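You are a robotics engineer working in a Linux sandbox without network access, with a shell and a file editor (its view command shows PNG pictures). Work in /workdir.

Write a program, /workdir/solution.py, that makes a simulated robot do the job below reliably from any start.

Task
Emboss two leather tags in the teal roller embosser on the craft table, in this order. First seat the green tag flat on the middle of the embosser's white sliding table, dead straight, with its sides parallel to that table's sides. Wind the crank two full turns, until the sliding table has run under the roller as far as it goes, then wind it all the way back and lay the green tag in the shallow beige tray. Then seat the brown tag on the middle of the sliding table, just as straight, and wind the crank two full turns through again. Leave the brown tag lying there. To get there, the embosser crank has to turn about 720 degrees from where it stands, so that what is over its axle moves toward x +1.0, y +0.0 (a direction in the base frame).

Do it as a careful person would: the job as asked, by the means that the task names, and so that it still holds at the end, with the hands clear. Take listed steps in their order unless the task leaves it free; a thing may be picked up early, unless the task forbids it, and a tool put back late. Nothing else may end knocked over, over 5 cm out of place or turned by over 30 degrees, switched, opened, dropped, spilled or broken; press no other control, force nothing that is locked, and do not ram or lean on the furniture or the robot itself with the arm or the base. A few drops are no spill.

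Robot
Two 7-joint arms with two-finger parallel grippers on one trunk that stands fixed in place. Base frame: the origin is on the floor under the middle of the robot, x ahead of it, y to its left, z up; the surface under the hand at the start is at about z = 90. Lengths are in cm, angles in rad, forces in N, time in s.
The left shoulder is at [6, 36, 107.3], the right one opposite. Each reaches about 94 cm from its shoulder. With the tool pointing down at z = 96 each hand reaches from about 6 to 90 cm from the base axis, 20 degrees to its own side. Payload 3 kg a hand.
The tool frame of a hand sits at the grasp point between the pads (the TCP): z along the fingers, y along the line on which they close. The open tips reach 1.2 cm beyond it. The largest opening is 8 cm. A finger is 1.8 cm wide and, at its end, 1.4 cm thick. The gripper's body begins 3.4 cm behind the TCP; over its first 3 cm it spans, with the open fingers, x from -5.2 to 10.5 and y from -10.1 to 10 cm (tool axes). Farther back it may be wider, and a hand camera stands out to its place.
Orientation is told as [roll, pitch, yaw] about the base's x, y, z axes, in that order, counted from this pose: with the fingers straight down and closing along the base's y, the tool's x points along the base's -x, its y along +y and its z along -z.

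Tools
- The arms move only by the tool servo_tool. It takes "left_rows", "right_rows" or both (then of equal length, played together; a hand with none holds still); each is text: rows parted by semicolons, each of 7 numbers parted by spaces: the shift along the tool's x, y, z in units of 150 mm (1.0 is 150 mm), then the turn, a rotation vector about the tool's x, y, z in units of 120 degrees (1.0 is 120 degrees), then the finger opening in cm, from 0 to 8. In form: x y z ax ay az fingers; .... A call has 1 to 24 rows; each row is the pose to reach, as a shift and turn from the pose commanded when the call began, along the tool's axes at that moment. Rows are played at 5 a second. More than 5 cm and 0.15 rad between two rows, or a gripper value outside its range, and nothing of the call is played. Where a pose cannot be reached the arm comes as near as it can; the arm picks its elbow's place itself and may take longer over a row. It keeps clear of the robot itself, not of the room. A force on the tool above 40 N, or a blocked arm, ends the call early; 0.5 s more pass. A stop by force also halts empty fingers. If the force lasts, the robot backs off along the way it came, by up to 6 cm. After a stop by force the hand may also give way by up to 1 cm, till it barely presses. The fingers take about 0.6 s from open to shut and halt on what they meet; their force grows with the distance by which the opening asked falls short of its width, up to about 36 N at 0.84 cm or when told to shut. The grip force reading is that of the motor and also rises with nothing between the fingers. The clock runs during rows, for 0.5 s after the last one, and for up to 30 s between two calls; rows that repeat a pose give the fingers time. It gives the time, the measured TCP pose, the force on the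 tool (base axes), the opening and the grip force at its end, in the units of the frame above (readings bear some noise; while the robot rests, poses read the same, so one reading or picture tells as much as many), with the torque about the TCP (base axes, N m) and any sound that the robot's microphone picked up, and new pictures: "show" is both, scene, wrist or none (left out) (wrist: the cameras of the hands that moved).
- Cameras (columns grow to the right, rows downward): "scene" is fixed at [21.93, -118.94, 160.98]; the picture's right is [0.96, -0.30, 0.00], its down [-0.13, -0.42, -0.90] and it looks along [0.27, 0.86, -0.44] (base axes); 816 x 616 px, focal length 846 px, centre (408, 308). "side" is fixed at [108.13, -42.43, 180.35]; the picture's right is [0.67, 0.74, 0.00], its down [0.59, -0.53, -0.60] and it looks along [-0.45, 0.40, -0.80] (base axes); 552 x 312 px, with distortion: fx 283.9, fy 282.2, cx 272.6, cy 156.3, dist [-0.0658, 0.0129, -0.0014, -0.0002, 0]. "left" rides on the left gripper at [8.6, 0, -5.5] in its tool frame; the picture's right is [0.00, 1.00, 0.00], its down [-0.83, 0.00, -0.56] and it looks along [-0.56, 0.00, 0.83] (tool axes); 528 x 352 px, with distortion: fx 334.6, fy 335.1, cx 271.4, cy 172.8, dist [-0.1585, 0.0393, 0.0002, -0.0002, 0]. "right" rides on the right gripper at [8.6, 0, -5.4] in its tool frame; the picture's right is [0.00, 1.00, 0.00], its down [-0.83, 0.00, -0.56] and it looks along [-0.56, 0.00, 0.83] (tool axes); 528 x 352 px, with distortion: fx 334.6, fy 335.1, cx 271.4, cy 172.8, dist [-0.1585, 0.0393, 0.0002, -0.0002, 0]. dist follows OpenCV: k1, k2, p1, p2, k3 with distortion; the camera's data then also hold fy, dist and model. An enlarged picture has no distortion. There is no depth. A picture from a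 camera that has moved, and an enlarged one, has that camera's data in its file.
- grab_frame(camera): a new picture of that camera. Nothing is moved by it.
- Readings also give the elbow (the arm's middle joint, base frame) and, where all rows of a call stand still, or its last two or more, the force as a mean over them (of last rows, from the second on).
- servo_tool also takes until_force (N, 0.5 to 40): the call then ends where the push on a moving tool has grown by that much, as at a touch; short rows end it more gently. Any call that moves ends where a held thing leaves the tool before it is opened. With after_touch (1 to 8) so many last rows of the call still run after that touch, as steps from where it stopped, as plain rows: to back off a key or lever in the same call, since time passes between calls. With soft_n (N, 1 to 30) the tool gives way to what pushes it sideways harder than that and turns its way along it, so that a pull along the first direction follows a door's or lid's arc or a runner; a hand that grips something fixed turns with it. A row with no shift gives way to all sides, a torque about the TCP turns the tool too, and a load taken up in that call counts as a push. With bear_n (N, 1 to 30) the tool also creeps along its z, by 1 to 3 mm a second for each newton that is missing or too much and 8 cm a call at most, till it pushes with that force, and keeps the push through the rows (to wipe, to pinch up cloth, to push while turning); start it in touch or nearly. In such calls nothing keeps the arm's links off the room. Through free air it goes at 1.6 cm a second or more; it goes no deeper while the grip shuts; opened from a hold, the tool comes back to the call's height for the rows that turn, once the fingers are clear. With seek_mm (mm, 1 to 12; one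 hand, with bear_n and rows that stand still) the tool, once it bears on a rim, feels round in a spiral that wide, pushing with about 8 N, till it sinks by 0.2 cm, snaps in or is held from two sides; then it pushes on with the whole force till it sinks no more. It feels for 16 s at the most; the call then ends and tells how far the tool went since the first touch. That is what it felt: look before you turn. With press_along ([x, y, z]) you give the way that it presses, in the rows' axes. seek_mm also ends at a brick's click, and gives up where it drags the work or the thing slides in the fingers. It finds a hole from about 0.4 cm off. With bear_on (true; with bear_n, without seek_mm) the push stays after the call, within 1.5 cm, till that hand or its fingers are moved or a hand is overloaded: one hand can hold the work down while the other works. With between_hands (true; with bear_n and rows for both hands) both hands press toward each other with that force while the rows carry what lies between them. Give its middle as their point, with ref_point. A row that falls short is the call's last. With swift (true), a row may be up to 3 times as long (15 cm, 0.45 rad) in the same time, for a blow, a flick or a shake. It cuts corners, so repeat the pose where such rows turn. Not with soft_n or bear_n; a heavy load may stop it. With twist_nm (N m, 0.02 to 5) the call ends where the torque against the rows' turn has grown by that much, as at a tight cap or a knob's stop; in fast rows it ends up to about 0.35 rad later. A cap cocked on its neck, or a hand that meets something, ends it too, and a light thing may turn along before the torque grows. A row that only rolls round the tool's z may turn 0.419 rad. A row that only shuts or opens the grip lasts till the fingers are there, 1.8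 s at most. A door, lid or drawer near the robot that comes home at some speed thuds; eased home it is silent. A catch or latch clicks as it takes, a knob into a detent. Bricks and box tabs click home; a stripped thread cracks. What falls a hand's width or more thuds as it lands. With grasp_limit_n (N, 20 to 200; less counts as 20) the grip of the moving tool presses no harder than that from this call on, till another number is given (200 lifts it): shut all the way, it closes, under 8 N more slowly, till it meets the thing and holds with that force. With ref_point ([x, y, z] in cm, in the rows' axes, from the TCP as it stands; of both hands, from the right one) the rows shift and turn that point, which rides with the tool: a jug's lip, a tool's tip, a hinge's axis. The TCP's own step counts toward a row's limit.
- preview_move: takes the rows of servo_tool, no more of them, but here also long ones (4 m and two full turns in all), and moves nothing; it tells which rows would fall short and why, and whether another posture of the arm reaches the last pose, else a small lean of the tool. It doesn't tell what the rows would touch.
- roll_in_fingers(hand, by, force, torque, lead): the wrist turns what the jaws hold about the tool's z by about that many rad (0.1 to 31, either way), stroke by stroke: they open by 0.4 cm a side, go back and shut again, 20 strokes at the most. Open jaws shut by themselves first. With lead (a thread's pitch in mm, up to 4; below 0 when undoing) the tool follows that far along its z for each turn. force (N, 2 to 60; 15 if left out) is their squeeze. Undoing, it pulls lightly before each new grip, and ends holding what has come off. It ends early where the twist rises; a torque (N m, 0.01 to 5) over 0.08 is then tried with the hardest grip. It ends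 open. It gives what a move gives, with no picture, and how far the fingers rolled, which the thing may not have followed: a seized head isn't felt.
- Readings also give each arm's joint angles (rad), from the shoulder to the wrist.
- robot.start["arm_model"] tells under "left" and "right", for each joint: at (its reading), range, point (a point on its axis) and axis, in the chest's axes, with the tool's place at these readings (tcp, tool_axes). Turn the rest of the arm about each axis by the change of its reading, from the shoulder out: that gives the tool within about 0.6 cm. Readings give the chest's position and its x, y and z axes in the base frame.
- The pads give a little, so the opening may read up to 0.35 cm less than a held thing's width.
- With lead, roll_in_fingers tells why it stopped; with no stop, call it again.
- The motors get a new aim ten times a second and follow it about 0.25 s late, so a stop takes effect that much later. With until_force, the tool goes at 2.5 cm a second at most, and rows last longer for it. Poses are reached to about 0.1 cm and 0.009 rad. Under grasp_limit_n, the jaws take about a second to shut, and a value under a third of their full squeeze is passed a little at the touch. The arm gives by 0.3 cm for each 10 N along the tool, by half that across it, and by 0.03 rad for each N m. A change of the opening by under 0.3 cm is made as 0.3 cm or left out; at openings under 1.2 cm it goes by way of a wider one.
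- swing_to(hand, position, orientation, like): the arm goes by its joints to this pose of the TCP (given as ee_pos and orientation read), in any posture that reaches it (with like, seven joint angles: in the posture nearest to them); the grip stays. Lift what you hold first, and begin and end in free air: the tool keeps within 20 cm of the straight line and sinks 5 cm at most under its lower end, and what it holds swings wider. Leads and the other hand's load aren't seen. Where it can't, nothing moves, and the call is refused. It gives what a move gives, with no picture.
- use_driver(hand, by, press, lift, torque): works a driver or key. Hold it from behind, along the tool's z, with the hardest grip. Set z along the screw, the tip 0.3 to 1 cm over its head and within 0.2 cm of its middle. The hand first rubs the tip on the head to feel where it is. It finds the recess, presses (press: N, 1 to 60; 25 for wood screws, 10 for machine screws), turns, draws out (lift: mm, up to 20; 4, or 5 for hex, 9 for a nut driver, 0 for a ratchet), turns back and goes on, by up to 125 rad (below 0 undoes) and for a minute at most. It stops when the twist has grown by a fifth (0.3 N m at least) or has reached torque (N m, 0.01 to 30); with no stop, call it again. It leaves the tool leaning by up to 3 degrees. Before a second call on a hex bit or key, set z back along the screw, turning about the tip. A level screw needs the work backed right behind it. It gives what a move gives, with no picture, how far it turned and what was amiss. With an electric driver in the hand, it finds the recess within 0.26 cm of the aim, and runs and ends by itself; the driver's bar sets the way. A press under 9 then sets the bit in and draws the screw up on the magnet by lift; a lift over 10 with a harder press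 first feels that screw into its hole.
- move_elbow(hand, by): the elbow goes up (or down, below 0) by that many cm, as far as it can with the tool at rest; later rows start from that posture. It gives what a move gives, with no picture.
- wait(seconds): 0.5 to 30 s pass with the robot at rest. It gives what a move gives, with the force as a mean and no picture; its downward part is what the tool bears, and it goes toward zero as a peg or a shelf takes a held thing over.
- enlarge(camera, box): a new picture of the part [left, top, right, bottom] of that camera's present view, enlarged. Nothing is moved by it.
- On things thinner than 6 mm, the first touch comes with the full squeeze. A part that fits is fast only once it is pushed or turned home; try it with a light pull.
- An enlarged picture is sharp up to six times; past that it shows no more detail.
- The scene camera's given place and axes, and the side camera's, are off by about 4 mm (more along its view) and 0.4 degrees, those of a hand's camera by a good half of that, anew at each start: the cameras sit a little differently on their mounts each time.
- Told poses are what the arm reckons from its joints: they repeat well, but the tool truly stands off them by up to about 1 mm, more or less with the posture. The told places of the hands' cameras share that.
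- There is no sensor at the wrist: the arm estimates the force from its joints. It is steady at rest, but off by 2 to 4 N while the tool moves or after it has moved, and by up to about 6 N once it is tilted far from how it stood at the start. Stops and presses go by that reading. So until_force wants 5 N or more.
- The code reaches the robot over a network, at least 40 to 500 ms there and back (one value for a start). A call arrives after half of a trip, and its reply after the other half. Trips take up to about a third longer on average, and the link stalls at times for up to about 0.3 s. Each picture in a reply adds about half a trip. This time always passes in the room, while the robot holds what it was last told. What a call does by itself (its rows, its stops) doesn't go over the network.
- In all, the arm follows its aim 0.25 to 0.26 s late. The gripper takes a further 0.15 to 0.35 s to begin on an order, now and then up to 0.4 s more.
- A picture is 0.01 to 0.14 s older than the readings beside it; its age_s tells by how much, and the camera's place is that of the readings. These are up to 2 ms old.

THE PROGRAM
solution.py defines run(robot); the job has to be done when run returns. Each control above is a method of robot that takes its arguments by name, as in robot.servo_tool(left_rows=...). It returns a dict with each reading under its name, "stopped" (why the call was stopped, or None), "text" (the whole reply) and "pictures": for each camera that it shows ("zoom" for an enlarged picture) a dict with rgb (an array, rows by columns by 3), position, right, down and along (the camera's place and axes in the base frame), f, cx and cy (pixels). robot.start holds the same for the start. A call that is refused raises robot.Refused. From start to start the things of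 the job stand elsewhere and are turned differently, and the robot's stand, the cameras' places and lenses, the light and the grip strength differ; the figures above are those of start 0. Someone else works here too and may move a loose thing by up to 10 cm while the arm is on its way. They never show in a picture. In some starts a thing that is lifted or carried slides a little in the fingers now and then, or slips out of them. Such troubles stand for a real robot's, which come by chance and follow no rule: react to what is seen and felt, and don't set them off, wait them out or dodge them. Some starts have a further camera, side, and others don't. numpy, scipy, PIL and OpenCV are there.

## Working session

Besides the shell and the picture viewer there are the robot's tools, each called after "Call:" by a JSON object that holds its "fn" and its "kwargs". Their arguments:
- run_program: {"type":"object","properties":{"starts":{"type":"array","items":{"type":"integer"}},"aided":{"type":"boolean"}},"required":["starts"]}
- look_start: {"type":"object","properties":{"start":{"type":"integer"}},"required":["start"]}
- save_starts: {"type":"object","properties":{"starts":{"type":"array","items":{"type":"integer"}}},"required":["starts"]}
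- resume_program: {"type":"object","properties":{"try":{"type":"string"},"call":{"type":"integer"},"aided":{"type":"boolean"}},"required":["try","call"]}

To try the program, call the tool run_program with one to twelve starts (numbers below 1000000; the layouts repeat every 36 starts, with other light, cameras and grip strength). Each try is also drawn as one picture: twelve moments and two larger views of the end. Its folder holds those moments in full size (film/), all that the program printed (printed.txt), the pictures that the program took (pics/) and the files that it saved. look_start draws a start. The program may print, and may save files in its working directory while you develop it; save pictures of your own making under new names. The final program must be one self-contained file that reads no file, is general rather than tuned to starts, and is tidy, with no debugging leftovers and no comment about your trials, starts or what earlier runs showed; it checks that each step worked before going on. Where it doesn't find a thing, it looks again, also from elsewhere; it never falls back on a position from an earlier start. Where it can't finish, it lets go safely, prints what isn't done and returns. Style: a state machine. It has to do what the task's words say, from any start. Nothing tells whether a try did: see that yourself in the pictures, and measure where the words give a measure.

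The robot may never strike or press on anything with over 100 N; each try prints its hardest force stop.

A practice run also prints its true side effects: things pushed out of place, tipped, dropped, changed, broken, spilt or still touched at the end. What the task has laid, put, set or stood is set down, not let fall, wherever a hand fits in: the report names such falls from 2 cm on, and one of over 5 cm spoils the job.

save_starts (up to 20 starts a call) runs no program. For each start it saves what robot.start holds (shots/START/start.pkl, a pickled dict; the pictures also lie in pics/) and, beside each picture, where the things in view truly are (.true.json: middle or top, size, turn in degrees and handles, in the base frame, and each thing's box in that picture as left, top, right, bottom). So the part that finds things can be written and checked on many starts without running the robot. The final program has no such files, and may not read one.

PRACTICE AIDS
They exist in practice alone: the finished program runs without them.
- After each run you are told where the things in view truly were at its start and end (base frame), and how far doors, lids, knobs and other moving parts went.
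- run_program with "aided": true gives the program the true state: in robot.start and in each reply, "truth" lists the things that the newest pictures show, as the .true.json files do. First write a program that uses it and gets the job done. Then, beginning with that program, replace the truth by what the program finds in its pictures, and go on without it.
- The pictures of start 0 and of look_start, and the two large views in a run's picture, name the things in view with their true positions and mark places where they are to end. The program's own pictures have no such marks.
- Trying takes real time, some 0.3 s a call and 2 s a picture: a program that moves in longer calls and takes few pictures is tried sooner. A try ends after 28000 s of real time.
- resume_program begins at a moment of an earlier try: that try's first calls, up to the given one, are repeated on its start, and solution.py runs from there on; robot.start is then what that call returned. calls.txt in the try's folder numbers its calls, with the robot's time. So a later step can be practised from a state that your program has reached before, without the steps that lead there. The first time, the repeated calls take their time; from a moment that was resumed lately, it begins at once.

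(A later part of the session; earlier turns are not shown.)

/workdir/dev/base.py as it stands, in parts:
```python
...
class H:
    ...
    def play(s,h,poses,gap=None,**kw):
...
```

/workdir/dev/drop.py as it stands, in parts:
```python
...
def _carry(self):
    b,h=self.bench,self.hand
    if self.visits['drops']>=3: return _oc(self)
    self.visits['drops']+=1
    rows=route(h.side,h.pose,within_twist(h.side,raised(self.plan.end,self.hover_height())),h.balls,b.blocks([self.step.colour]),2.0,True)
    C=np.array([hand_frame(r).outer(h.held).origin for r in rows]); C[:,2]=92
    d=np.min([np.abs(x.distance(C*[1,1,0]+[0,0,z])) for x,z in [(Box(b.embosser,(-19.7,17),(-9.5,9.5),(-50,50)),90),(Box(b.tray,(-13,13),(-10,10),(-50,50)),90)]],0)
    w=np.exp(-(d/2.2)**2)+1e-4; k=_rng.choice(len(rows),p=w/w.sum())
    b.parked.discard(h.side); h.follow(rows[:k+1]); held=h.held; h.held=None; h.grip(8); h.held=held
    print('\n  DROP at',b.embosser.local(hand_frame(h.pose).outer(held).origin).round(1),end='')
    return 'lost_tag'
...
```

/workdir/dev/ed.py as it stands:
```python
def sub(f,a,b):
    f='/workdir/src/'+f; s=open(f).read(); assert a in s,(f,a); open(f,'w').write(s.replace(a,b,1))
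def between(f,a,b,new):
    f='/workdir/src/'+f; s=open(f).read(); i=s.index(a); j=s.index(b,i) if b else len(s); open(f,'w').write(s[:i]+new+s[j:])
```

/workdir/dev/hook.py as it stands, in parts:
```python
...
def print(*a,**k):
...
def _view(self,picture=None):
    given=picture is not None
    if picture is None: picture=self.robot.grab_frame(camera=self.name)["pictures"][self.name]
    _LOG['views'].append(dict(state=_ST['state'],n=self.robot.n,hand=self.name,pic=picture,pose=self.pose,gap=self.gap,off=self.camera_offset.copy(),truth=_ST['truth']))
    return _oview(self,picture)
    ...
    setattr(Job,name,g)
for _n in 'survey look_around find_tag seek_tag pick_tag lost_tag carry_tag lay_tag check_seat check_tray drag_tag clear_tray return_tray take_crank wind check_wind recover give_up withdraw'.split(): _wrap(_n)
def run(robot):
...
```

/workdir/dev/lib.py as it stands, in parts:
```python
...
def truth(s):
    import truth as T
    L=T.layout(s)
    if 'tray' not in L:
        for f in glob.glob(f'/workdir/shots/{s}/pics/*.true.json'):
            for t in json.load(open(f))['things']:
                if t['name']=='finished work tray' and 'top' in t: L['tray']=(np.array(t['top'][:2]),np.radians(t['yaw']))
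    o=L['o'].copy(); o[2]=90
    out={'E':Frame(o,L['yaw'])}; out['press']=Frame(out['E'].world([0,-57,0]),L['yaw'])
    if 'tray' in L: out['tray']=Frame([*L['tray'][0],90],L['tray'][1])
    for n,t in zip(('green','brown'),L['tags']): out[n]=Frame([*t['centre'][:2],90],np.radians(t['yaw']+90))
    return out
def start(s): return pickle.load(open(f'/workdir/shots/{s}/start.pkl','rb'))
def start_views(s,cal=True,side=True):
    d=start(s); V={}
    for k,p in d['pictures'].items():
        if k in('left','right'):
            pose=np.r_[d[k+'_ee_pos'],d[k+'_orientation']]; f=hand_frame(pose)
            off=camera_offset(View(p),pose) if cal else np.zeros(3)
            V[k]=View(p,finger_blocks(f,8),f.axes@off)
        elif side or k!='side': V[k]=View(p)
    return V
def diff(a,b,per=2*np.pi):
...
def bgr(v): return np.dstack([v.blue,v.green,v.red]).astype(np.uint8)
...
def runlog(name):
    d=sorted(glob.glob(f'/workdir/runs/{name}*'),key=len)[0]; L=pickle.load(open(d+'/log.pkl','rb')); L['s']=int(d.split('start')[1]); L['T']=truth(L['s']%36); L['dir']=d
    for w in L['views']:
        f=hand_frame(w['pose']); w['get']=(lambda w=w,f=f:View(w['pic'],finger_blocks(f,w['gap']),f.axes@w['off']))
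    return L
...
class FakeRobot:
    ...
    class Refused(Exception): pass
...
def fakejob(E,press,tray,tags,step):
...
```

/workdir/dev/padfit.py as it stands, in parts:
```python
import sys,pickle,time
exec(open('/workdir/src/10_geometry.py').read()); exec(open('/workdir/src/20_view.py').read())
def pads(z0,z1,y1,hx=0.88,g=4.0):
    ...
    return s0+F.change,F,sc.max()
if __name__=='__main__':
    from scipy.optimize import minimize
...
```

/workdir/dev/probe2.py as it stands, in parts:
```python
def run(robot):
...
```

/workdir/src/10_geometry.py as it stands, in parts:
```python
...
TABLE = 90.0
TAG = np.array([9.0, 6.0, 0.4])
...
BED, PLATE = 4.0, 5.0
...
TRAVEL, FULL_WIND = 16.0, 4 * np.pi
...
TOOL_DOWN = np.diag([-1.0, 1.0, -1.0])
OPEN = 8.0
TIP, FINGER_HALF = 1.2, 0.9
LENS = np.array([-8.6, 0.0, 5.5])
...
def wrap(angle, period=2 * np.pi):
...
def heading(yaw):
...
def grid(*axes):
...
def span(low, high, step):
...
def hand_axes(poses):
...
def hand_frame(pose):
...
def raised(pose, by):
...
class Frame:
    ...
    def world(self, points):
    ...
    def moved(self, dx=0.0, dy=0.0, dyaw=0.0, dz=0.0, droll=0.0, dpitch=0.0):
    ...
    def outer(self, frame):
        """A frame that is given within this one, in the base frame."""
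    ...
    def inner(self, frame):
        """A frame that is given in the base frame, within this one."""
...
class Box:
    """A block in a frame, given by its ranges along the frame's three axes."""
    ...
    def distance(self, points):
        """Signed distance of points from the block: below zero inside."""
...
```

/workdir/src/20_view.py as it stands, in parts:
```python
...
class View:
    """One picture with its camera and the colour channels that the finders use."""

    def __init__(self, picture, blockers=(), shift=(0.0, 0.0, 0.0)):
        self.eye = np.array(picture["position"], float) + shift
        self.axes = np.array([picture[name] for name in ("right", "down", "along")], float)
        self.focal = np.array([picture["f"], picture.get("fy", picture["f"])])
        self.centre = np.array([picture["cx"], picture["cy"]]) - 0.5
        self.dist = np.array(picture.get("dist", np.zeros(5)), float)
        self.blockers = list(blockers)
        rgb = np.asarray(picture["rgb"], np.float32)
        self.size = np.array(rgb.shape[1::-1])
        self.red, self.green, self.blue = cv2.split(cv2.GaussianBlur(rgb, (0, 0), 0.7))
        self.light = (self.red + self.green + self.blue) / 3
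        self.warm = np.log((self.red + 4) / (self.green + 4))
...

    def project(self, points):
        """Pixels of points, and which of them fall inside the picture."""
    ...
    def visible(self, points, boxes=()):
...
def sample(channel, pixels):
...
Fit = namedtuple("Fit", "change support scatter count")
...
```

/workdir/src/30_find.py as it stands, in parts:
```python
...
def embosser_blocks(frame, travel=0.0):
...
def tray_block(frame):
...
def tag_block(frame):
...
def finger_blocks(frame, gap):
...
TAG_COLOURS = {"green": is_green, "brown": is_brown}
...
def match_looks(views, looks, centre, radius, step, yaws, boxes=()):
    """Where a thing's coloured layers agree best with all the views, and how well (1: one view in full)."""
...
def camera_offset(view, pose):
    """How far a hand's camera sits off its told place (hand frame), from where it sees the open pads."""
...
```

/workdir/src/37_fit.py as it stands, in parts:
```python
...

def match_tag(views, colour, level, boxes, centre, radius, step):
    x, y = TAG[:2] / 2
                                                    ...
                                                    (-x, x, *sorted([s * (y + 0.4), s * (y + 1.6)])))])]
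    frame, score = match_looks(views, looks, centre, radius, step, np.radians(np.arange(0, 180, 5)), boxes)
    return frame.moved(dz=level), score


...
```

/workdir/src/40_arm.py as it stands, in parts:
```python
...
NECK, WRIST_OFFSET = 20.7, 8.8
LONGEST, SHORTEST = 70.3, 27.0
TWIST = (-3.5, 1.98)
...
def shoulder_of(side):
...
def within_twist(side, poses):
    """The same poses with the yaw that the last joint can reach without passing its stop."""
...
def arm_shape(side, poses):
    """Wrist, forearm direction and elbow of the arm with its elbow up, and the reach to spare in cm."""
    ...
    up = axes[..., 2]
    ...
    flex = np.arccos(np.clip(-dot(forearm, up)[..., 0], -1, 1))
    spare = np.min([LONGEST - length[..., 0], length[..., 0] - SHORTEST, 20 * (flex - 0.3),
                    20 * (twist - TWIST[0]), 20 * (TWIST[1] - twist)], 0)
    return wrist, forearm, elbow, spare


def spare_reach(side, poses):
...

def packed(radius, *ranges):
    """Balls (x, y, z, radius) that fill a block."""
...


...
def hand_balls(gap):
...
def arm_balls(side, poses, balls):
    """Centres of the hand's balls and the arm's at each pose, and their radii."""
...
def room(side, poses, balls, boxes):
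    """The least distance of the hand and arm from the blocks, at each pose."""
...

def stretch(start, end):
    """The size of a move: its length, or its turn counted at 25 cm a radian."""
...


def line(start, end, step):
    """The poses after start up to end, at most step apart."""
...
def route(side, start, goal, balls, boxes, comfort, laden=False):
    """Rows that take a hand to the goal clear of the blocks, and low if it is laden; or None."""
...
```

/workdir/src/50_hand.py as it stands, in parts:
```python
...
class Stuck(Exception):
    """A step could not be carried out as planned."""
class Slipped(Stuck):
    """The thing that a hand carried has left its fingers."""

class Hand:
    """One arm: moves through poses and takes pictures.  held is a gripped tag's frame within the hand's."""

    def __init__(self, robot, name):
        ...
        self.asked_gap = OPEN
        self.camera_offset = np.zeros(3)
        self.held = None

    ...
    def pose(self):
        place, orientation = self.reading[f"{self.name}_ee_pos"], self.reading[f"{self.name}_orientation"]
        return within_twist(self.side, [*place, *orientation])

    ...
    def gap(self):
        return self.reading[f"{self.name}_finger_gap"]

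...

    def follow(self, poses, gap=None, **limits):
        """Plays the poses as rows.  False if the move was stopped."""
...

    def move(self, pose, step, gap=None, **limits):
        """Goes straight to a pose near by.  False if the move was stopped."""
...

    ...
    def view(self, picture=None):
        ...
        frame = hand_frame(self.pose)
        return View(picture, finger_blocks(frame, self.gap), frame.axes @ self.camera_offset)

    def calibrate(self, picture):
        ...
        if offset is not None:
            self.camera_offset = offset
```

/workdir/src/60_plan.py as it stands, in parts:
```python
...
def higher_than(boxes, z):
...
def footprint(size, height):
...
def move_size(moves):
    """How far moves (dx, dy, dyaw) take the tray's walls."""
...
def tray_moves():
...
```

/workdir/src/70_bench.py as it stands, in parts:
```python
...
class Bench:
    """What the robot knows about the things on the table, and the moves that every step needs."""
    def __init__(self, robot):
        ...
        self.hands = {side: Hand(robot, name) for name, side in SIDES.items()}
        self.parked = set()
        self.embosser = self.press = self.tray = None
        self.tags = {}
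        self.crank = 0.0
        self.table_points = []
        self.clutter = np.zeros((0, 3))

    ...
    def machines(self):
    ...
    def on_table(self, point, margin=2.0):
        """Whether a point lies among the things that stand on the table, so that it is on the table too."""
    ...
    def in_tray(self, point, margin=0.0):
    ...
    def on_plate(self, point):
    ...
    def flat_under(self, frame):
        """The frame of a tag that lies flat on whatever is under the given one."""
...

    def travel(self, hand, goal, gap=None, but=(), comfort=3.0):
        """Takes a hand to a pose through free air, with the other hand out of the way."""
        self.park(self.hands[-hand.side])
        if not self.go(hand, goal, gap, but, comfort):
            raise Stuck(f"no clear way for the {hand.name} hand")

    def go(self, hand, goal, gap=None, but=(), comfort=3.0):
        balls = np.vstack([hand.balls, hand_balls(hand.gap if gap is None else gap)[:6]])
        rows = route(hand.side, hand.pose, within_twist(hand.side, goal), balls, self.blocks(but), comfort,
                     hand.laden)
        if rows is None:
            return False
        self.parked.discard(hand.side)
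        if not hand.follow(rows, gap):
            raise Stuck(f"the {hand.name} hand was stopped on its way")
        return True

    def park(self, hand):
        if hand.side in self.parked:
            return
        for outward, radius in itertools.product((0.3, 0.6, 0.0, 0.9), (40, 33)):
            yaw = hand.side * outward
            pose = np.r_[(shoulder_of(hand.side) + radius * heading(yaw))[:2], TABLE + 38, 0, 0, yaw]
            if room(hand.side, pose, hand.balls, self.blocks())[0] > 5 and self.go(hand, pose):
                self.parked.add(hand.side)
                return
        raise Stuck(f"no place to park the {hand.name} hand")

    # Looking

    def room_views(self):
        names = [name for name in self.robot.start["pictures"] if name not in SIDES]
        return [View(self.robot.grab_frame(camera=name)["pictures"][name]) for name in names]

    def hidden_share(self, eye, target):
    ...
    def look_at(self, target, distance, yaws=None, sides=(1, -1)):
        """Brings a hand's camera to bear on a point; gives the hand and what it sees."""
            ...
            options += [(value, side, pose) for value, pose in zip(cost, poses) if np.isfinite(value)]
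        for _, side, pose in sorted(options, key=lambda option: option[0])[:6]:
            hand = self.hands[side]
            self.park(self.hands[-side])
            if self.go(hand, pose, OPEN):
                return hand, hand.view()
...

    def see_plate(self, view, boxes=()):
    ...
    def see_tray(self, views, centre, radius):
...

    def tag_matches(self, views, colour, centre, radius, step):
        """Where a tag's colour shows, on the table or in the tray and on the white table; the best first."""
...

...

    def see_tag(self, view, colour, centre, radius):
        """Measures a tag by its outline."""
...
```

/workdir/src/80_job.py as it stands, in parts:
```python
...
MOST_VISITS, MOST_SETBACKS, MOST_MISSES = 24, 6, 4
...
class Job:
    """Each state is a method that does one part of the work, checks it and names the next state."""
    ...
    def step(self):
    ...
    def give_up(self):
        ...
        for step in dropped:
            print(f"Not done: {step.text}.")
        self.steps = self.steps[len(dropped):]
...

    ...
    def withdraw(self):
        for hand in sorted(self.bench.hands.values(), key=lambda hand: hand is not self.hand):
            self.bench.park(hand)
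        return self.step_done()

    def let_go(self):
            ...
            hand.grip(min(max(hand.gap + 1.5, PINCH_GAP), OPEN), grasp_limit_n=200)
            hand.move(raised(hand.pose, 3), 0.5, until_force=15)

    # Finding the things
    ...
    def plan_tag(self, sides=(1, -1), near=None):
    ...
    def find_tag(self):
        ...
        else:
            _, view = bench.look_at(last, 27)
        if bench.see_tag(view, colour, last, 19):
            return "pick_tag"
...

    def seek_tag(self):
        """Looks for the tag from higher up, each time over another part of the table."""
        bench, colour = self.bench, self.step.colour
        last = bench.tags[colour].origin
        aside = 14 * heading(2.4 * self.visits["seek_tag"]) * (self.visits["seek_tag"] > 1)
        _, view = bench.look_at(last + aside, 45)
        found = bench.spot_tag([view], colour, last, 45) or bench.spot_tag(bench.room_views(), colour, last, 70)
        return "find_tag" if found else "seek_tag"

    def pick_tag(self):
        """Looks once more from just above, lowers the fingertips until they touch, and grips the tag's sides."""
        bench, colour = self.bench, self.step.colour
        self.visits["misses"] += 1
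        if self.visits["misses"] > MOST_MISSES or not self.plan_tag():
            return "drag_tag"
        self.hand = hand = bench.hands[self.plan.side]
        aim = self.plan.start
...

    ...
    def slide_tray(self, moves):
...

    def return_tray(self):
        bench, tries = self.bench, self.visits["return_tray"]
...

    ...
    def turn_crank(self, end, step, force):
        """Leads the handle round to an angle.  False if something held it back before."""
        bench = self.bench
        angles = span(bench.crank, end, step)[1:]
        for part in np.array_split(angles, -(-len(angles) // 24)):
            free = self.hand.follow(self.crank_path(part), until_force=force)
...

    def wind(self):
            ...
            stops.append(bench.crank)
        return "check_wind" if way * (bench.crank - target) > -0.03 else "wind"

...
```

```bash
cd /workdir; python - <<'EOF'
exec(open('/workdir/dev/ed.py').read())
# --- reach and the other arm
sub('40_arm.py','LONGEST, SHORTEST = 70.3, 27.0','LONGEST, SHORTEST, APART = 70.3, 22.5, 24.0')
sub('40_arm.py','''    spare = np.min([LONGEST - length[..., 0], length[..., 0] - SHORTEST, 20 * (flex - 0.3),
''','''    apart = np.linalg.norm((wrist - shoulder_of(-side))[..., :2], axis=-1)
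    spare = np.min([LONGEST - length[..., 0], length[..., 0] - SHORTEST, apart - APART, 20 * (flex - 0.3),
''')
sub('40_arm.py','''def stretch(start, end):''','''def parking_poses(side):
    """Poses in which an arm waits high over the table, the handiest first."""
    return [np.r_[(shoulder_of(side) + radius * heading(side * outward))[:2], TABLE + 38, 0, 0, side * outward]
            for outward, radius in grid((0.3, 0.6, 0.0, 0.9), (40, 33))]


def parked_block(side, pose):
    """The room that a parked arm takes, from its elbow to its hand."""
    reach = np.linalg.norm((pose[:3] - shoulder_of(side))[:2])
    return Box(hand_frame(pose), (-reach - 15, 6), (-11, 11), (-TIP, 35))


def stretch(start, end):''')
# --- hand
between('50_hand.py','    def follow(self','    def move(self','''    def play(self, poses, **limits):
        here = self.pose
        axes = hand_axes(here) @ TOOL_DOWN
        shifts = (poses[:, :3] - here[:3]) @ axes / 15
        turns = Rotation.from_matrix(axes.T @ hand_axes(poses) @ TOOL_DOWN).as_rotvec() / np.radians(120)
        rows = "; ".join(" ".join(f"{value:.5f}" for value in (*shift, *turn, self.asked_gap))
                         for shift, turn in zip(shifts, turns))
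        self.reading = self.robot.servo_tool(**{f"{self.name}_rows": rows}, **limits)
        if self.laden and ("left the tool" in (self.reading["stopped"] or "") or not self.spans_tag):
            raise Slipped("the tag is no longer in the fingers")

    def follow(self, poses, gap=None, **limits):
        """Goes through the poses.  False if the move was stopped; where it falls short, it backs off."""
        self.asked_gap = self.asked_gap if gap is None else gap
        for part in in_calls(poses):
            way = within_twist(self.side, [self.pose, *part])
            self.play(part, **limits)
            if self.reading["stopped"]:
                return False
            if "bear_n" not in limits and stretch(self.pose, way[-1]) > 1.5:
                back = way[np.argmin(stretch(self.pose, way))::-1][:8]
                for rows in in_calls(np.vstack([line(self.pose, back[0], 1.0), back])):
                    self.play(rows)
                raise Stuck(f"the {self.name} hand fell short of its pose")
        return True

''')
sub('50_hand.py','''class Hand:''','''def in_calls(rows):
    """Splits rows into parts that fit into one call each."""
    return np.array_split(rows, -(-len(rows) // 24))


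class Hand:''')
sub('80_job.py','''        angles = span(bench.crank, end, step)[1:]
        for part in np.array_split(angles, -(-len(angles) // 24)):''','''        for part in in_calls(span(bench.crank, end, step)[1:]):''')
sub('50_hand.py','self.camera_offset = np.zeros(3)\n','self.camera_offset, self.tint = np.zeros(3), np.ones(3)\n')
sub('50_hand.py','frame.axes @ self.camera_offset)','frame.axes @ self.camera_offset, self.tint)')
sub('50_hand.py','''            self.camera_offset = offset
''','''            self.camera_offset = offset
        self.tint = camera_tint(View(picture), self.pose)
''')
sub('20_view.py','shift=(0.0, 0.0, 0.0)):','shift=(0.0, 0.0, 0.0), tint=(1.0, 1.0, 1.0)):')
sub('20_view.py','rgb = np.asarray(picture["rgb"], np.float32)','rgb = (np.asarray(picture["rgb"]) / tint).astype(np.float32)')
s=open('/workdir/src/30_find.py').read().rstrip('\n')+'''


def camera_tint(view, pose):
    """A hand camera's colour cast as red, green and blue gains, from how it shows the open grey fingers."""
    flanks = grid([-1.0], np.r_[span(4.7, 5.5, 0.1), span(-4.7, -5.5, 0.1)], span(0.9, 1.5, 0.1))
    pixels = view.project(hand_frame(pose).world(flanks))[0][None]
    return np.exp([np.median(sample(view.warm, pixels)), 0, np.median(sample(view.cool, pixels))])

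'''
open('/workdir/src/30_find.py','w').write(s)
s=open('/workdir/src/35_find2.py').read().rstrip('\n')+'\n\n'
open('/workdir/src/35_find2.py','w').write(s)
# --- bench
sub('70_bench.py','self.parked = set()','self.parked = {}')
sub('70_bench.py','''        self.tags = {}
''','''        self.tags = {}
        self.false_leads = []
''')
between('70_bench.py','    def travel(self','    # Looking','''    def travel(self, hand, goal, gap=None, but=(), comfort=3.0):
        """Takes a hand to a pose through free air, with the other hand out of the way."""
        if not (self.park(self.hands[-hand.side], goal) and self.go(hand, goal, gap, but, comfort)):
            raise Stuck(f"no clear way for the {hand.name} hand")

    def go(self, hand, goal, gap=None, but=(), comfort=3.0):
        """Moves a hand to a pose round all that is known.  False if no way is found."""
        balls = np.vstack([hand.balls, hand_balls(hand.gap if gap is None else gap)[:6]])
        blocks = self.blocks(but) + [parked_block(side, pose) for side, pose in self.parked.items() if side != hand.side]
        rows = route(hand.side, hand.pose, within_twist(hand.side, goal), balls, blocks, comfort, hand.laden)
        if rows is None:
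            return False
        self.parked.pop(hand.side, None)
        if not hand.follow(rows, gap):
            raise Stuck(f"the {hand.name} hand was stopped on its way")
        return True

    def park(self, hand, others_goal=None):
        """Parks a hand where it leaves room for the other one at its goal.  False if it cannot."""
        def crowding(pose):
            if others_goal is None:
                return 0.0
            block = parked_block(hand.side, pose)
            return max(8 - room(-hand.side, within_twist(-hand.side, others_goal), hand_balls(OPEN), [block])[0], 0)

        if hand.side in self.parked and crowding(self.parked[hand.side]) < 2:
            return True
        for pose in sorted(parking_poses(hand.side), key=crowding):
            if crowding(pose) < 6 and room(hand.side, pose, hand.balls, self.blocks())[0] > 5 and self.go(hand, pose):
                self.parked[hand.side] = pose
                return True
        return False

''')
sub('70_bench.py','''            self.park(self.hands[-side])
            if self.go(hand, pose, OPEN):''','''            if self.park(self.hands[-side], pose) and self.go(hand, pose, OPEN):''')
sub('70_bench.py','key=lambda option: option[0])[:6]:','key=lambda option: option[0])[:12]:')
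between('70_bench.py','    def tag_matches','    def see_tag','''    def tag_matches(self, views, colour, centre, radius, step, but=()):
        """Where a tag's colour shows in each view, on the table or on the white table; the best first."""
        matches = []
        for view, level in itertools.product(views, (0, PLATE)):
            hiding = [*higher_than(self.machines(), TABLE + level), *but]
            rough, score = match_tag(view, colour, level, hiding, centre, radius, step)
            if score > 0.35 and within_reach(rough.origin) and (self.on_plate(rough.origin) or not level):
                matches.append((score, self.flat_under(rough)))
        return sorted(matches, key=lambda match: -match[0])

    def spot_tag(self, views, colour, centre, radius, but=()):
        """Notes roughly where a tag shows in the views."""
        for score, rough in self.tag_matches(views, colour, centre, radius, 0.5, but):
            if score > 0.48:
                self.tags[colour] = rough
                return True
        return False

''')
sub('37_fit.py','def match_tag(views, colour','def match_tag(view, colour')
sub('37_fit.py','frame, score = match_looks(views, looks, centre','frame, score = match_looks([view], looks, centre')
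sub('40_arm.py','''def packed(''','''def within_reach(point):
    """Whether a point of the table is near enough for the fingertips of either hand."""
    return min(np.linalg.norm((point - shoulder_of(side))[:2]) for side in (1, -1)) < 95


def packed(''')
# --- job
sub('80_job.py','''            self.bench.park(hand)
''','''            if not self.bench.park(hand):
                raise Stuck(f"no place to park the {hand.name} hand")
''')
sub('80_job.py','''            hand.move(raised(hand.pose, 3), 0.5, until_force=15)
''','''            if hand.pose[2] < TABLE + 20:
                hand.move(raised(hand.pose, 3), 0.5, until_force=15)
''')
sub('80_job.py','''            _, view = bench.look_at(last, 27)
''','''            _, view = bench.look_at(last, 27 + 4 * self.visits["setbacks"])
''')
between('80_job.py','    def seek_tag','    def pick_tag','''    def seek_tag(self):
        """Looks for the tag from higher up, first where it was and then round the embosser, and from the room."""
        bench, colour = self.bench, self.step.colour
        last, tries = bench.tags[colour], self.visits["seek_tag"]
        bench.false_leads.append(Box(last, (-6, 6), (-6, 6), (0, 2 * TAG[2])))
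        aim = last.origin if tries == 1 else bench.embosser.world(20 * heading(2.4 * tries) + [-10, 0, 0])
        _, view = bench.look_at(aim, 45)
        found = (bench.spot_tag([view], colour, aim, 45)
                 or bench.spot_tag(bench.room_views(), colour, bench.embosser.origin, 70, bench.false_leads))
        return "find_tag" if found else "seek_tag"

''')
sub('80_job.py','''        if self.visits["misses"] > MOST_MISSES or not self.plan_tag():
            return "drag_tag"
''','''        if self.visits["misses"] > MOST_MISSES:
            return "drag_tag"
        if not self.plan_tag():
            return "fetch_tray" if self.step.target == "tray" and bench.on_plate(bench.tags[colour].origin) else "drag_tag"
''')
sub('80_job.py','''    def return_tray(self):''','''    def fetch_tray(self):
        """Brings a tray that was slid out of the hands' reach back for the tag."""
        if move_size(self.tray_shift) < 2.5:
            return "drag_tag"
        self.slide_tray(tray_moves() - self.tray_shift)
        return "find_tag"

    def return_tray(self):''')
s=open('/workdir/dev/hook.py').read().replace("recover give_up","fetch_tray recover give_up").replace("off=self.camera_offset.copy()","off=self.camera_offset.copy(),tint=self.tint")
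open('/workdir/dev/hook.py','w').write(s)
s=open('/workdir/dev/drop.py').read().replace("b.parked.discard(h.side)","b.parked.pop(h.side,None)")
open('/workdir/dev/drop.py','w').write(s)
s=open('/workdir/dev/lib.py').read()
s=s.replace("V[k]=View(p,finger_blocks(f,8),f.axes@off)","V[k]=View(p,finger_blocks(f,8),f.axes@off,camera_tint(View(p),pose))")
s=s.replace("""    for w in L['views']:
""","""    tints={w['hand']:camera_tint(View(w['pic']),w['pose']) for w in L['views'][:2]}
    for w in L['views']:
        w['tint']=tints[w['hand']]
""").replace("f.axes@w['off']))","f.axes@w['off'],w['tint']))")
open('/workdir/dev/lib.py','w').write(s)
EOF
cat > /tmp/b.py <<'EOF'
exec(open('/workdir/dev/lib.py').read())
import os
SS=sorted(int(s) for s in os.listdir('/workdir/shots') if s.isdigit())
R=[]
def wood(v,T):
    P=T['E'].world(grid(span(-22,10,1),span(-40,35,1),[0]))
    ok=v.visible(P,embosser_blocks(T['E'])+[tray_block(T['tray'])])
    if ok.sum()<200: return [np.nan]*2
    px=v.project(P[ok])[0][None]
    return [np.median(sample(c,px)) for c in(v.warm,v.cool)]
ims=[]
for s in SS:
    T=truth(s%36); d=start(s)
    for k in('left','right'):
        p=d['pictures'][k]; pose=np.r_[d[k+'_ee_pos'],d[k+'_orientation']]; v=View(p); t=camera_tint(v,pose)
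        R.append(wood(v,T)+wood(View(p,tint=t),T))
        if s in(3,107) and k=='left':
            im=bgr(v); flanks = grid([-1.0], np.r_[span(4.7, 5.5, 0.1), span(-4.7, -5.5, 0.1)], span(0.9, 1.5, 0.1))
            for q in v.project(hand_frame(pose).world(flanks))[0]: cv2.circle(im,tuple(int(x) for x in q),0,(0,0,255),-1)
            ims.append(im[200:])
R=np.array(R); R=R[~np.isnan(R[:,0])]; print(np.percentile(R,[0,3,50,97,100],axis=0).round(3),R.std(0))
cv2.imwrite('/workdir/v/a.png',np.hstack(ims))
EOF
python /tmp/b.py
```

```text
[[ 0.001 -0.272  0.004 -0.218]
 [ 0.023 -0.252  0.062 -0.212]
 [ 0.098 -0.175  0.088 -0.184]
 [ 0.158 -0.108  0.101 -0.162]
 [ 0.209 -0.085  0.105 -0.16 ]] [0.03447065 0.03770437 0.01073673 0.01242236]
```

View /workdir/v/a.png

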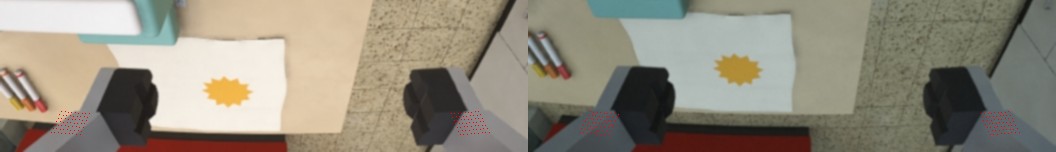

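```bash
cd /workdir; python - <<'EOF'
exec(open('/workdir/dev/ed.py').read())
sub('30_find.py','np.r_[span(4.7, 5.5, 0.1), span(-4.7, -5.5, 0.1)]','np.r_[span(4.5, 5.2, 0.1), span(-4.5, -5.2, 0.1)]')
sub('80_job.py','''            return "fetch_tray" if self.step.target == "tray" and bench.on_plate(bench.tags[colour].origin) else "drag_tag"
''','''            seated = bench.on_plate(bench.tags[colour].origin)
            return "fetch_tray" if seated and self.step.target == "tray" else "drag_tag"
''')
sub('70_bench.py','''        blocks = self.blocks(but) + [parked_block(side, pose) for side, pose in self.parked.items() if side != hand.side]
        rows = route(hand.side, hand.pose, within_twist(hand.side, goal), balls, blocks, comfort, hand.laden)
''','''        other = [parked_block(side, pose) for side, pose in self.parked.items() if side != hand.side]
        rows = route(hand.side, hand.pose, within_twist(hand.side, goal), balls, self.blocks(but) + other, comfort,
                     hand.laden)
''')
EOF
cat > dev/replay.py <<'EOF'
# replays the survey + tray + tag finders on logged views:  replay.py GLOB
exec(open('/workdir/dev/lib.py').read())
import os,io,contextlib
from PIL import Image
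def roomviews(d):
    out=[]
    for k in('scene','side'):
        if os.path.exists(f'{d}/pics/000_{k}.json'):
            j=json.load(open(f'{d}/pics/000_{k}.json')); j['rgb']=np.array(Image.open(f'{d}/pics/000_{k}.png').convert('RGB')); out.append(View(j))
    return out
for d in sorted(glob.glob('/workdir/runs/'+sys.argv[1])):
    L=runlog(os.path.basename(d)); T=L['T']; V=roomviews(d)+[w['get']() for w in L['views'][:4]]
    b=fakejob(T['E'],T['press'],None,{},0).bench; s=io.StringIO(); o=[]
    with contextlib.redirect_stdout(s):
        for VV in (V,[V[0]]+V[2:]):
            b.tray=None; b.tags={}
            ok=b.see_tray(VV,T['E'].origin,65); o.append(np.abs(diff(b.tray,T['tray'],np.pi)).max() if ok else None)
            for c in TAG_COLOURS: o.append(round(np.linalg.norm(b.tags[c].origin-T[c].origin),1) if b.spot_tag(VV,c,T['E'].origin,70) else None)
        b.see_plate(V[-1]); o.append(diff(b.embosser,T['E']).tolist())
    print(os.path.basename(d),[x if not isinstance(x,np.floating) else float(x) for x in o],' '.join(s.getvalue().split()))
EOF
export OMP_NUM_THREADS=1 OPENBLAS_NUM_THREADS=1; (python dev/replay.py '012*' > /tmp/o1 2>&1 & python dev/replay.py '013*' > /tmp/o2 2>&1; wait); cat /tmp/o1 /tmp/o2
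```

```text
012_start41 [2.0, 0.7, 0.3, 2.0, 0.7, 0.3, [-0.09, -0.03, -0.05]] tray score 0.86 tray score 0.91 plate [ 1. 0.51 197. ]
012_start48 [0.54, 1.4, 0.2, 0.54, 1.4, 0.2, [-0.11, 0.09, 0.05]] tray score 1.07 tray score 1.09 plate [ 1. 0.24 197. ]
012_start63 [0.11, 0.7, 0.6, 0.28, 0.7, 0.6, [-0.09, 0.1, 0.23]] tray score 1.21 tray score 1.19 plate [ 1. 0.64 197. ]
012_start65 [0.08, 0.2, 0.7, 1.0, 0.2, 0.7, [-0.01, 0.04, -0.03]] tray score 1.39 tray score 1.17 plate [ 1. 0.66 197. ]
012_start68 [0.38, 0.5, 0.5, 1.0, 0.5, 0.5, [-0.07, 0.06, -0.08]] tray score 1.03 tray score 1.02 plate [ 1. 0.28 197. ]
012_start70 [1.0, 0.5, 0.2, 1.0, 0.5, 0.2, [-0.12, -0.05, 0.21]] tray score 1.25 tray score 1.31 plate [ 1. 0.34 197. ]
013_start37 [0.39, 0.1, 0.5, 0.32, 0.1, 0.5, [-0.09, 0.09, 0.04]] tray score 1.14 tray score 0.97 plate [ 1. 0.47 197. ]
013_start39 [0.19, 0.2, 0.4, 0.32, 0.2, 0.8, [-0.11, -0.06, -0.23]] tray score 1.32 tray score 1.39 plate [ 1. 0.37 197. ]
013_start40 [1.0, 0.1, 1.3, 1.0, 0.1, 1.3, [0.03, 0.04, 0.1]] tray score 1.24 tray score 1.21 plate [ 1. 0.34 197. ]
013_start42 [2.0, 1.2, 0.8, 1.3, 1.2, 0.8, [-0.12, -0.13, 0.17]] tray score 0.70 tray score 0.79 plate [ 1. 0.3 197. ]
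013_start43 [0.1, 1.2, 0.1, 0.29, 1.2, 0.1, [0.07, 0.01, -0.06]] tray score 1.04 tray score 0.98 plate [ 1. 0.4 197. ]
013_start44 [0.29, 1.2, 0.7, 0.29, 1.2, 0.7, [0.02, 0.02, 0.0]] tray score 0.93 tray score 0.69 plate [ 1. 0.25 197. ]
013_start45 [1.31, 0.2, 1.1, 1.31, 0.2, 1.1, [-0.14, -0.01, -0.06]] tray score 0.62 tray score 0.95 plate [ 1. 0.59 197. ]
013_start46 [2.0, 0.2, 1.1, 1.0, 0.2, 1.1, [-0.01, -0.06, -0.14]] tray score 1.11 tray score 1.13 plate [ 1. 0.6 197. ]
013_start50 [1.0, 0.6, 0.7, 1.0, 0.6, 0.7, [-0.04, 0.14, -0.12]] tray score 0.93 tray score 0.88 plate [ 1. 0.5 197. ]
013_start51 [1.0, 0.4, 0.2, 2.0, 0.4, 0.9, [-0.01, -0.03, 0.16]] tray score 1.07 tray score 1.03 plate [ 1. 0.43 197. ]
```

```bash
cd /workdir; cat > dev/kin.py <<'EOF'
# kinematic fake run of the state machine (perception from truth): kin.py FROM TO STEP
exec(open('/workdir/dev/lib.py').read())
import io,contextlib,traceback
W={}
def free_spot(b,f,rng,colour,spread):
    for k in range(200):
        g=b.flat_under(f.moved(*rng.normal(size=2)*(spread+k*.05),rng.normal()*.4)); P=g.world(footprint(TAG,.2))
        others=[x for x in higher_than(b.blocks([*b.tags]),g.origin[2])]+[tag_block(t) for c,t in W['tags'].items() if c!=colour]
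        if min(x.distance(P).min() for x in others)>0.05: return g
    return g
def play(self,poses,**lim):
    j,rng=W['job'],W['rng']; b=j.bench; r=dict(self.reading); n=self.name; W['rows']+=len(poses)+4; r['stopped']=None
    prev=np.vstack([self.pose,poses[:-1]]); 
    if np.linalg.norm((poses-prev)[:,:3],axis=1).max()>5 or np.abs(wrap((poses-prev)[:,3:])).max()>.15: raise FakeRobot.Refused('row too long')
    P=within_twist(self.side,poses); W['spare']=min(W['spare'],spare_reach(self.side,P).min())
    o=b.hands[-self.side]; W['gap']=min(W['gap'],armgap(self.side,P,o.pose))
    end=P[-1]; gap=self.asked_gap
    if W['held'] is not None and gap<1:
        slip=np.nonzero(rng.random(len(P))<W['p'])[0]
        if len(slip) and W['drops']<5:
            W['drops']+=1; end=P[slip[0]]; r['stopped']='the held thing left the tool'
            W['tags'][j.carried]=free_spot(b,hand_frame(end).outer(W['held']),rng,j.carried,1.0); W['held']=None
        else: gap=6
    elif W['held'] is not None:
        W['tags'][j.carried]=b.flat_under(hand_frame(end).outer(W['held'])); W['held']=None
    elif gap==0 and W['state']=='pick_tag':
        W['held']=hand_frame(j.plan.end).inner(j.plan.goal); gap=6
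    elif gap==0: gap=.3
    if 'bear_n' in lim: W['tags'][j.step.colour]=W['tags'][j.step.colour].moved(*(end-self.pose)[:2]); W['drags']+=1
    if W['state']=='pick_tag' and W['move'] and j.step.target=='seat' and rng.random()<.5 and W['held'] is None and self.pose[2]>100:
        W['move']=False; c=j.step.colour
        for k in range(50):
            g=free_spot(b,W['tags'][c].moved(*(rng.uniform(5,10)*heading(rng.uniform(0,7)))[:2]),rng,c,0)
            if b.on_table(g.origin,6) and g.origin[2]==90 and within_reach(g.origin*[1.06,1,1]): W['tags'][c]=g; break
    r[n+'_ee_pos'],r[n+'_orientation'],r[n+'_finger_gap']=end[:3],end[3:],gap; self.reading=r
    if self.laden and (r['stopped'] or not self.spans_tag): raise Slipped('gone')
def body(side,P):
    c,r=arm_balls(side,P,hand_balls(8)[::3]); e=arm_shape(side,P)[2]; s=shoulder_of(side)
    return np.concatenate([c,np.stack([s+(e-s)*k for k in(0,.3,.6)],1)],1),np.r_[r,[8]*3]
def armgap(side,P,other):
    a,ra=body(side,P[::3]); c,rc=body(-side,other[None]); return (np.linalg.norm(a[:,:,None]-c[0],axis=3)-ra[:,None]-rc).min()
Hand.play=play; Hand.force=np.zeros(3); Hand.calibrate=lambda s,p:None
BLACK=np.zeros((352,528,3),np.uint8)
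def hview(self,picture=None):
    f=hand_frame(self.pose); A=f.axes@TOOL_DOWN
    return View(dict(rgb=BLACK,position=f.world(LENS),right=A@[0,1,0],down=A@[-.83,0,-.56],along=A@[-.56,0,.83],f=335,cx=271,cy=173),finger_blocks(f,self.gap))
Hand.view=hview; Bench.room_views=lambda s:['room']; Bench.see_plate=lambda s,v:True; Bench.note_clutter=lambda s,v:None
def see_tray(b,views,c,r):
    if b.tray is None: b.tray=W['T']['tray']
    return True
Bench.see_tray=see_tray
def shown(b,v,t): return 1 if v=='room' else v.visible(t.world(footprint(TAG,.4)),higher_than(b.machines(),t.origin[2])).mean()
def spot(b,views,colour,centre,radius,but=()):
    t=W['tags'][colour]
    if max(shown(b,v,t) for v in views)<.55 or np.abs((t.origin-centre)[:2]).max()>radius: return False
    b.tags[colour]=t.moved(*W['rng'].normal(size=3)*[.5,.5,.08]); return True
def see(b,v,colour,centre,radius):
    t=W['tags'][colour]
    if shown(b,v,t)<.45 or np.abs((t.origin-centre)[:2]).max()>radius: return False
    b.tags[colour]=t.moved(*W['rng'].normal(size=3)*[.04,.04,.002]); return True
Bench.spot_tag,Bench.see_tag=spot,see
_mt=Bench.move_tray
def mt(b,frame):
    for c,t in W['tags'].items():
        if b.in_tray(t.origin): W['tags'][c]=frame.outer(b.tray.inner(t))
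    _mt(b,frame); W['slides']+=1
Bench.move_tray=mt
find_embosser=lambda v:W['T']['E'].moved(*W['rng'].normal(size=3)*[.08,.08,.002]); find_press=lambda v,e:W['T']['press']; fit_press=lambda v,f:(f,Fit(0,0,0,0)); fit_held_tag=lambda v,e:e
def first(j): j.views=['room']; return 'survey'
def wind(j): j.turn_crank(j.step.target,.13,15); return 'check_wind'
Job.first_look,Job.wind=first,wind; plate_travel=lambda v,e:TRAVEL*W['job'].step.target/FULL_WIND
def wr(name):
    f=getattr(Job,name)
    def g(j): W['state']=name; W['job']=j; print('\n[%s]'%name,[np.round([*t.origin,np.degrees(t.yaw)],1).tolist() for t in W['tags'].values()] if name=='find_tag' else '',end=''); return f(j)
    setattr(Job,name,g)
for n in 'survey find_tag seek_tag pick_tag lost_tag carry_tag lay_tag check_seat check_tray drag_tag clear_tray fetch_tray return_tray take_crank wind check_wind recover withdraw'.split(): wr(n)
def one(seed):
    rng=np.random.default_rng(seed); s=seed%36; T=truth(s); d=start(s); d.pop('pictures')
    W.clear(); W.update(rng=rng,T=T,tags={c:T[c] for c in('green','brown')},held=None,p=[0,.012,.025][(seed//36)%3],drops=0,drags=0,slides=0,move=seed>=36,rows=0,spare=9,gap=99)
    T['tray']=T['tray'].moved(*rng.normal(size=3)*[.2,.2,.01])
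    r=FakeRobot(); r.start=d; j=Job(r); out=io.StringIO(); t0=time.process_time()
    with contextlib.redirect_stdout(out):
        try: j.run()
        except Exception: print('\nSetback CRASH',traceback.format_exc()[-600:].replace('\n','|'))
    txt=out.getvalue(); bad=Counter(l[l.index('Setback'):] for l in txt.split('\n') if 'Setback' in l)
    dt=diff(j.bench.tray,T['tray'])
    print(seed,s,'FAIL' if 'Not done' in txt or 'CRASH' in txt else 'ok','drops',W['drops'],'drags',W['drags'],'slides',W['slides'],'rows',W['rows'],'spare %.1f gap %.1f tray %.1f %.0f cpu %.0f'%(W['spare'],W['gap'],np.hypot(*dt[:2]),dt[2],time.process_time()-t0),dict(bad) or '',flush=True)
    return txt
if __name__=='__main__':
    if len(sys.argv)==2: print(one(int(sys.argv[1])))
    else:
        for seed in range(*map(int,sys.argv[1:4])): one(seed)
EOF
export OMP_NUM_THREADS=1 OPENBLAS_NUM_THREADS=1; (python dev/kin.py 0 36 2 > /tmp/k0 2>&1 & python dev/kin.py 1 36 2 > /tmp/k1 2>&1; wait); sort -n /tmp/k0 /tmp/k1 | cut -c1-260
```

```text
0 0 ok drops 0 drags 0 slides 2 rows 1432 spare 2.0 gap 31.0 tray 0.0 0 cpu 24 
1 1 ok drops 0 drags 0 slides 2 rows 1485 spare 2.4 gap 15.6 tray 0.0 0 cpu 28 
2 2 ok drops 0 drags 1 slides 2 rows 1572 spare 0.5 gap 18.6 tray 0.0 0 cpu 29 
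3 3 ok drops 0 drags 0 slides 2 rows 1571 spare 2.7 gap 16.5 tray 0.0 0 cpu 28 
4 4 ok drops 0 drags 0 slides 2 rows 1402 spare 2.6 gap 18.8 tray 0.0 12 cpu 22 
5 5 ok drops 0 drags 1 slides 2 rows 1585 spare -0.1 gap 18.8 tray 0.0 -12 cpu 33 
6 6 ok drops 0 drags 0 slides 2 rows 1538 spare 2.5 gap 25.7 tray 1.0 0 cpu 26 
7 7 ok drops 0 drags 0 slides 2 rows 1455 spare -0.1 gap 27.8 tray 0.0 0 cpu 28 
8 8 ok drops 0 drags 0 slides 4 rows 1576 spare 1.1 gap 19.6 tray 1.0 0 cpu 22 
9 9 ok drops 0 drags 0 slides 2 rows 1540 spare 2.6 gap 12.5 tray 0.0 0 cpu 25 
10 10 ok drops 0 drags 0 slides 2 rows 1471 spare 2.2 gap 25.9 tray 0.0 0 cpu 23 
11 11 ok drops 0 drags 0 slides 2 rows 1579 spare 0.7 gap 16.0 tray 0.0 0 cpu 30 
12 12 ok drops 0 drags 2 slides 2 rows 1548 spare 0.0 gap 18.5 tray 0.0 0 cpu 24 
13 13 ok drops 0 drags 0 slides 2 rows 1422 spare 0.0 gap 30.3 tray 1.0 0 cpu 19 
14 14 ok drops 0 drags 0 slides 2 rows 1404 spare 2.0 gap 18.6 tray 0.0 0 cpu 22 
15 15 ok drops 0 drags 0 slides 2 rows 1471 spare 1.8 gap 9.8 tray 0.0 0 cpu 20 
16 16 ok drops 0 drags 0 slides 2 rows 1464 spare 1.5 gap 17.2 tray 0.0 0 cpu 29 
17 17 ok drops 0 drags 0 slides 2 rows 1374 spare 2.4 gap 12.2 tray 0.0 0 cpu 19 
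18 18 ok drops 0 drags 0 slides 3 rows 1572 spare -0.2 gap 21.5 tray 2.2 0 cpu 22 
19 19 ok drops 0 drags 0 slides 2 rows 1553 spare 1.9 gap 14.0 tray 0.0 0 cpu 20 
20 20 ok drops 0 drags 0 slides 2 rows 1423 spare 1.3 gap 26.3 tray 0.0 0 cpu 19 
21 21 ok drops 0 drags 0 slides 2 rows 1395 spare 4.0 gap 26.2 tray 0.0 0 cpu 20 
22 22 ok drops 0 drags 0 slides 0 rows 1245 spare 0.7 gap 27.1 tray 0.0 0 cpu 21 
23 23 ok drops 0 drags 0 slides 2 rows 1409 spare 2.6 gap 24.3 tray 0.0 -12 cpu 19 
24 24 ok drops 0 drags 0 slides 2 rows 1570 spare 2.6 gap 16.0 tray 0.0 0 cpu 24 
25 25 ok drops 0 drags 0 slides 2 rows 1444 spare 2.2 gap 30.9 tray 0.0 0 cpu 20 
26 26 ok drops 0 drags 0 slides 2 rows 1408 spare 2.6 gap 16.6 tray 0.0 0 cpu 20 
27 27 ok drops 0 drags 0 slides 2 rows 1519 spare -0.2 gap 18.7 tray 1.0 0 cpu 23 
28 28 ok drops 0 drags 0 slides 3 rows 1545 spare 0.4 gap 18.4 tray 2.0 0 cpu 22 
29 29 ok drops 0 drags 1 slides 2 rows 1626 spare -0.3 gap 21.7 tray 1.0 0 cpu 28 
30 30 ok drops 0 drags 0 slides 2 rows 1429 spare 0.1 gap 26.2 tray 0.0 0 cpu 19 
31 31 ok drops 0 drags 0 slides 2 rows 1437 spare 2.7 gap 26.9 tray 0.0 0 cpu 18 
32 32 ok drops 0 drags 0 slides 2 rows 1400 spare 1.9 gap 14.0 tray 1.4 0 cpu 21 
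33 33 ok drops 0 drags 0 slides 2 rows 1411 spare 2.5 gap 25.9 tray 1.0 0 cpu 18 
34 34 ok drops 0 drags 0 slides 2 rows 1419 spare 0.8 gap 25.8 tray 1.0 0 cpu 24 
35 35 ok drops 0 drags 0 slides 2 rows 1492 spare 2.9 gap 25.6 tray 1.0 0 cpu 22 
```

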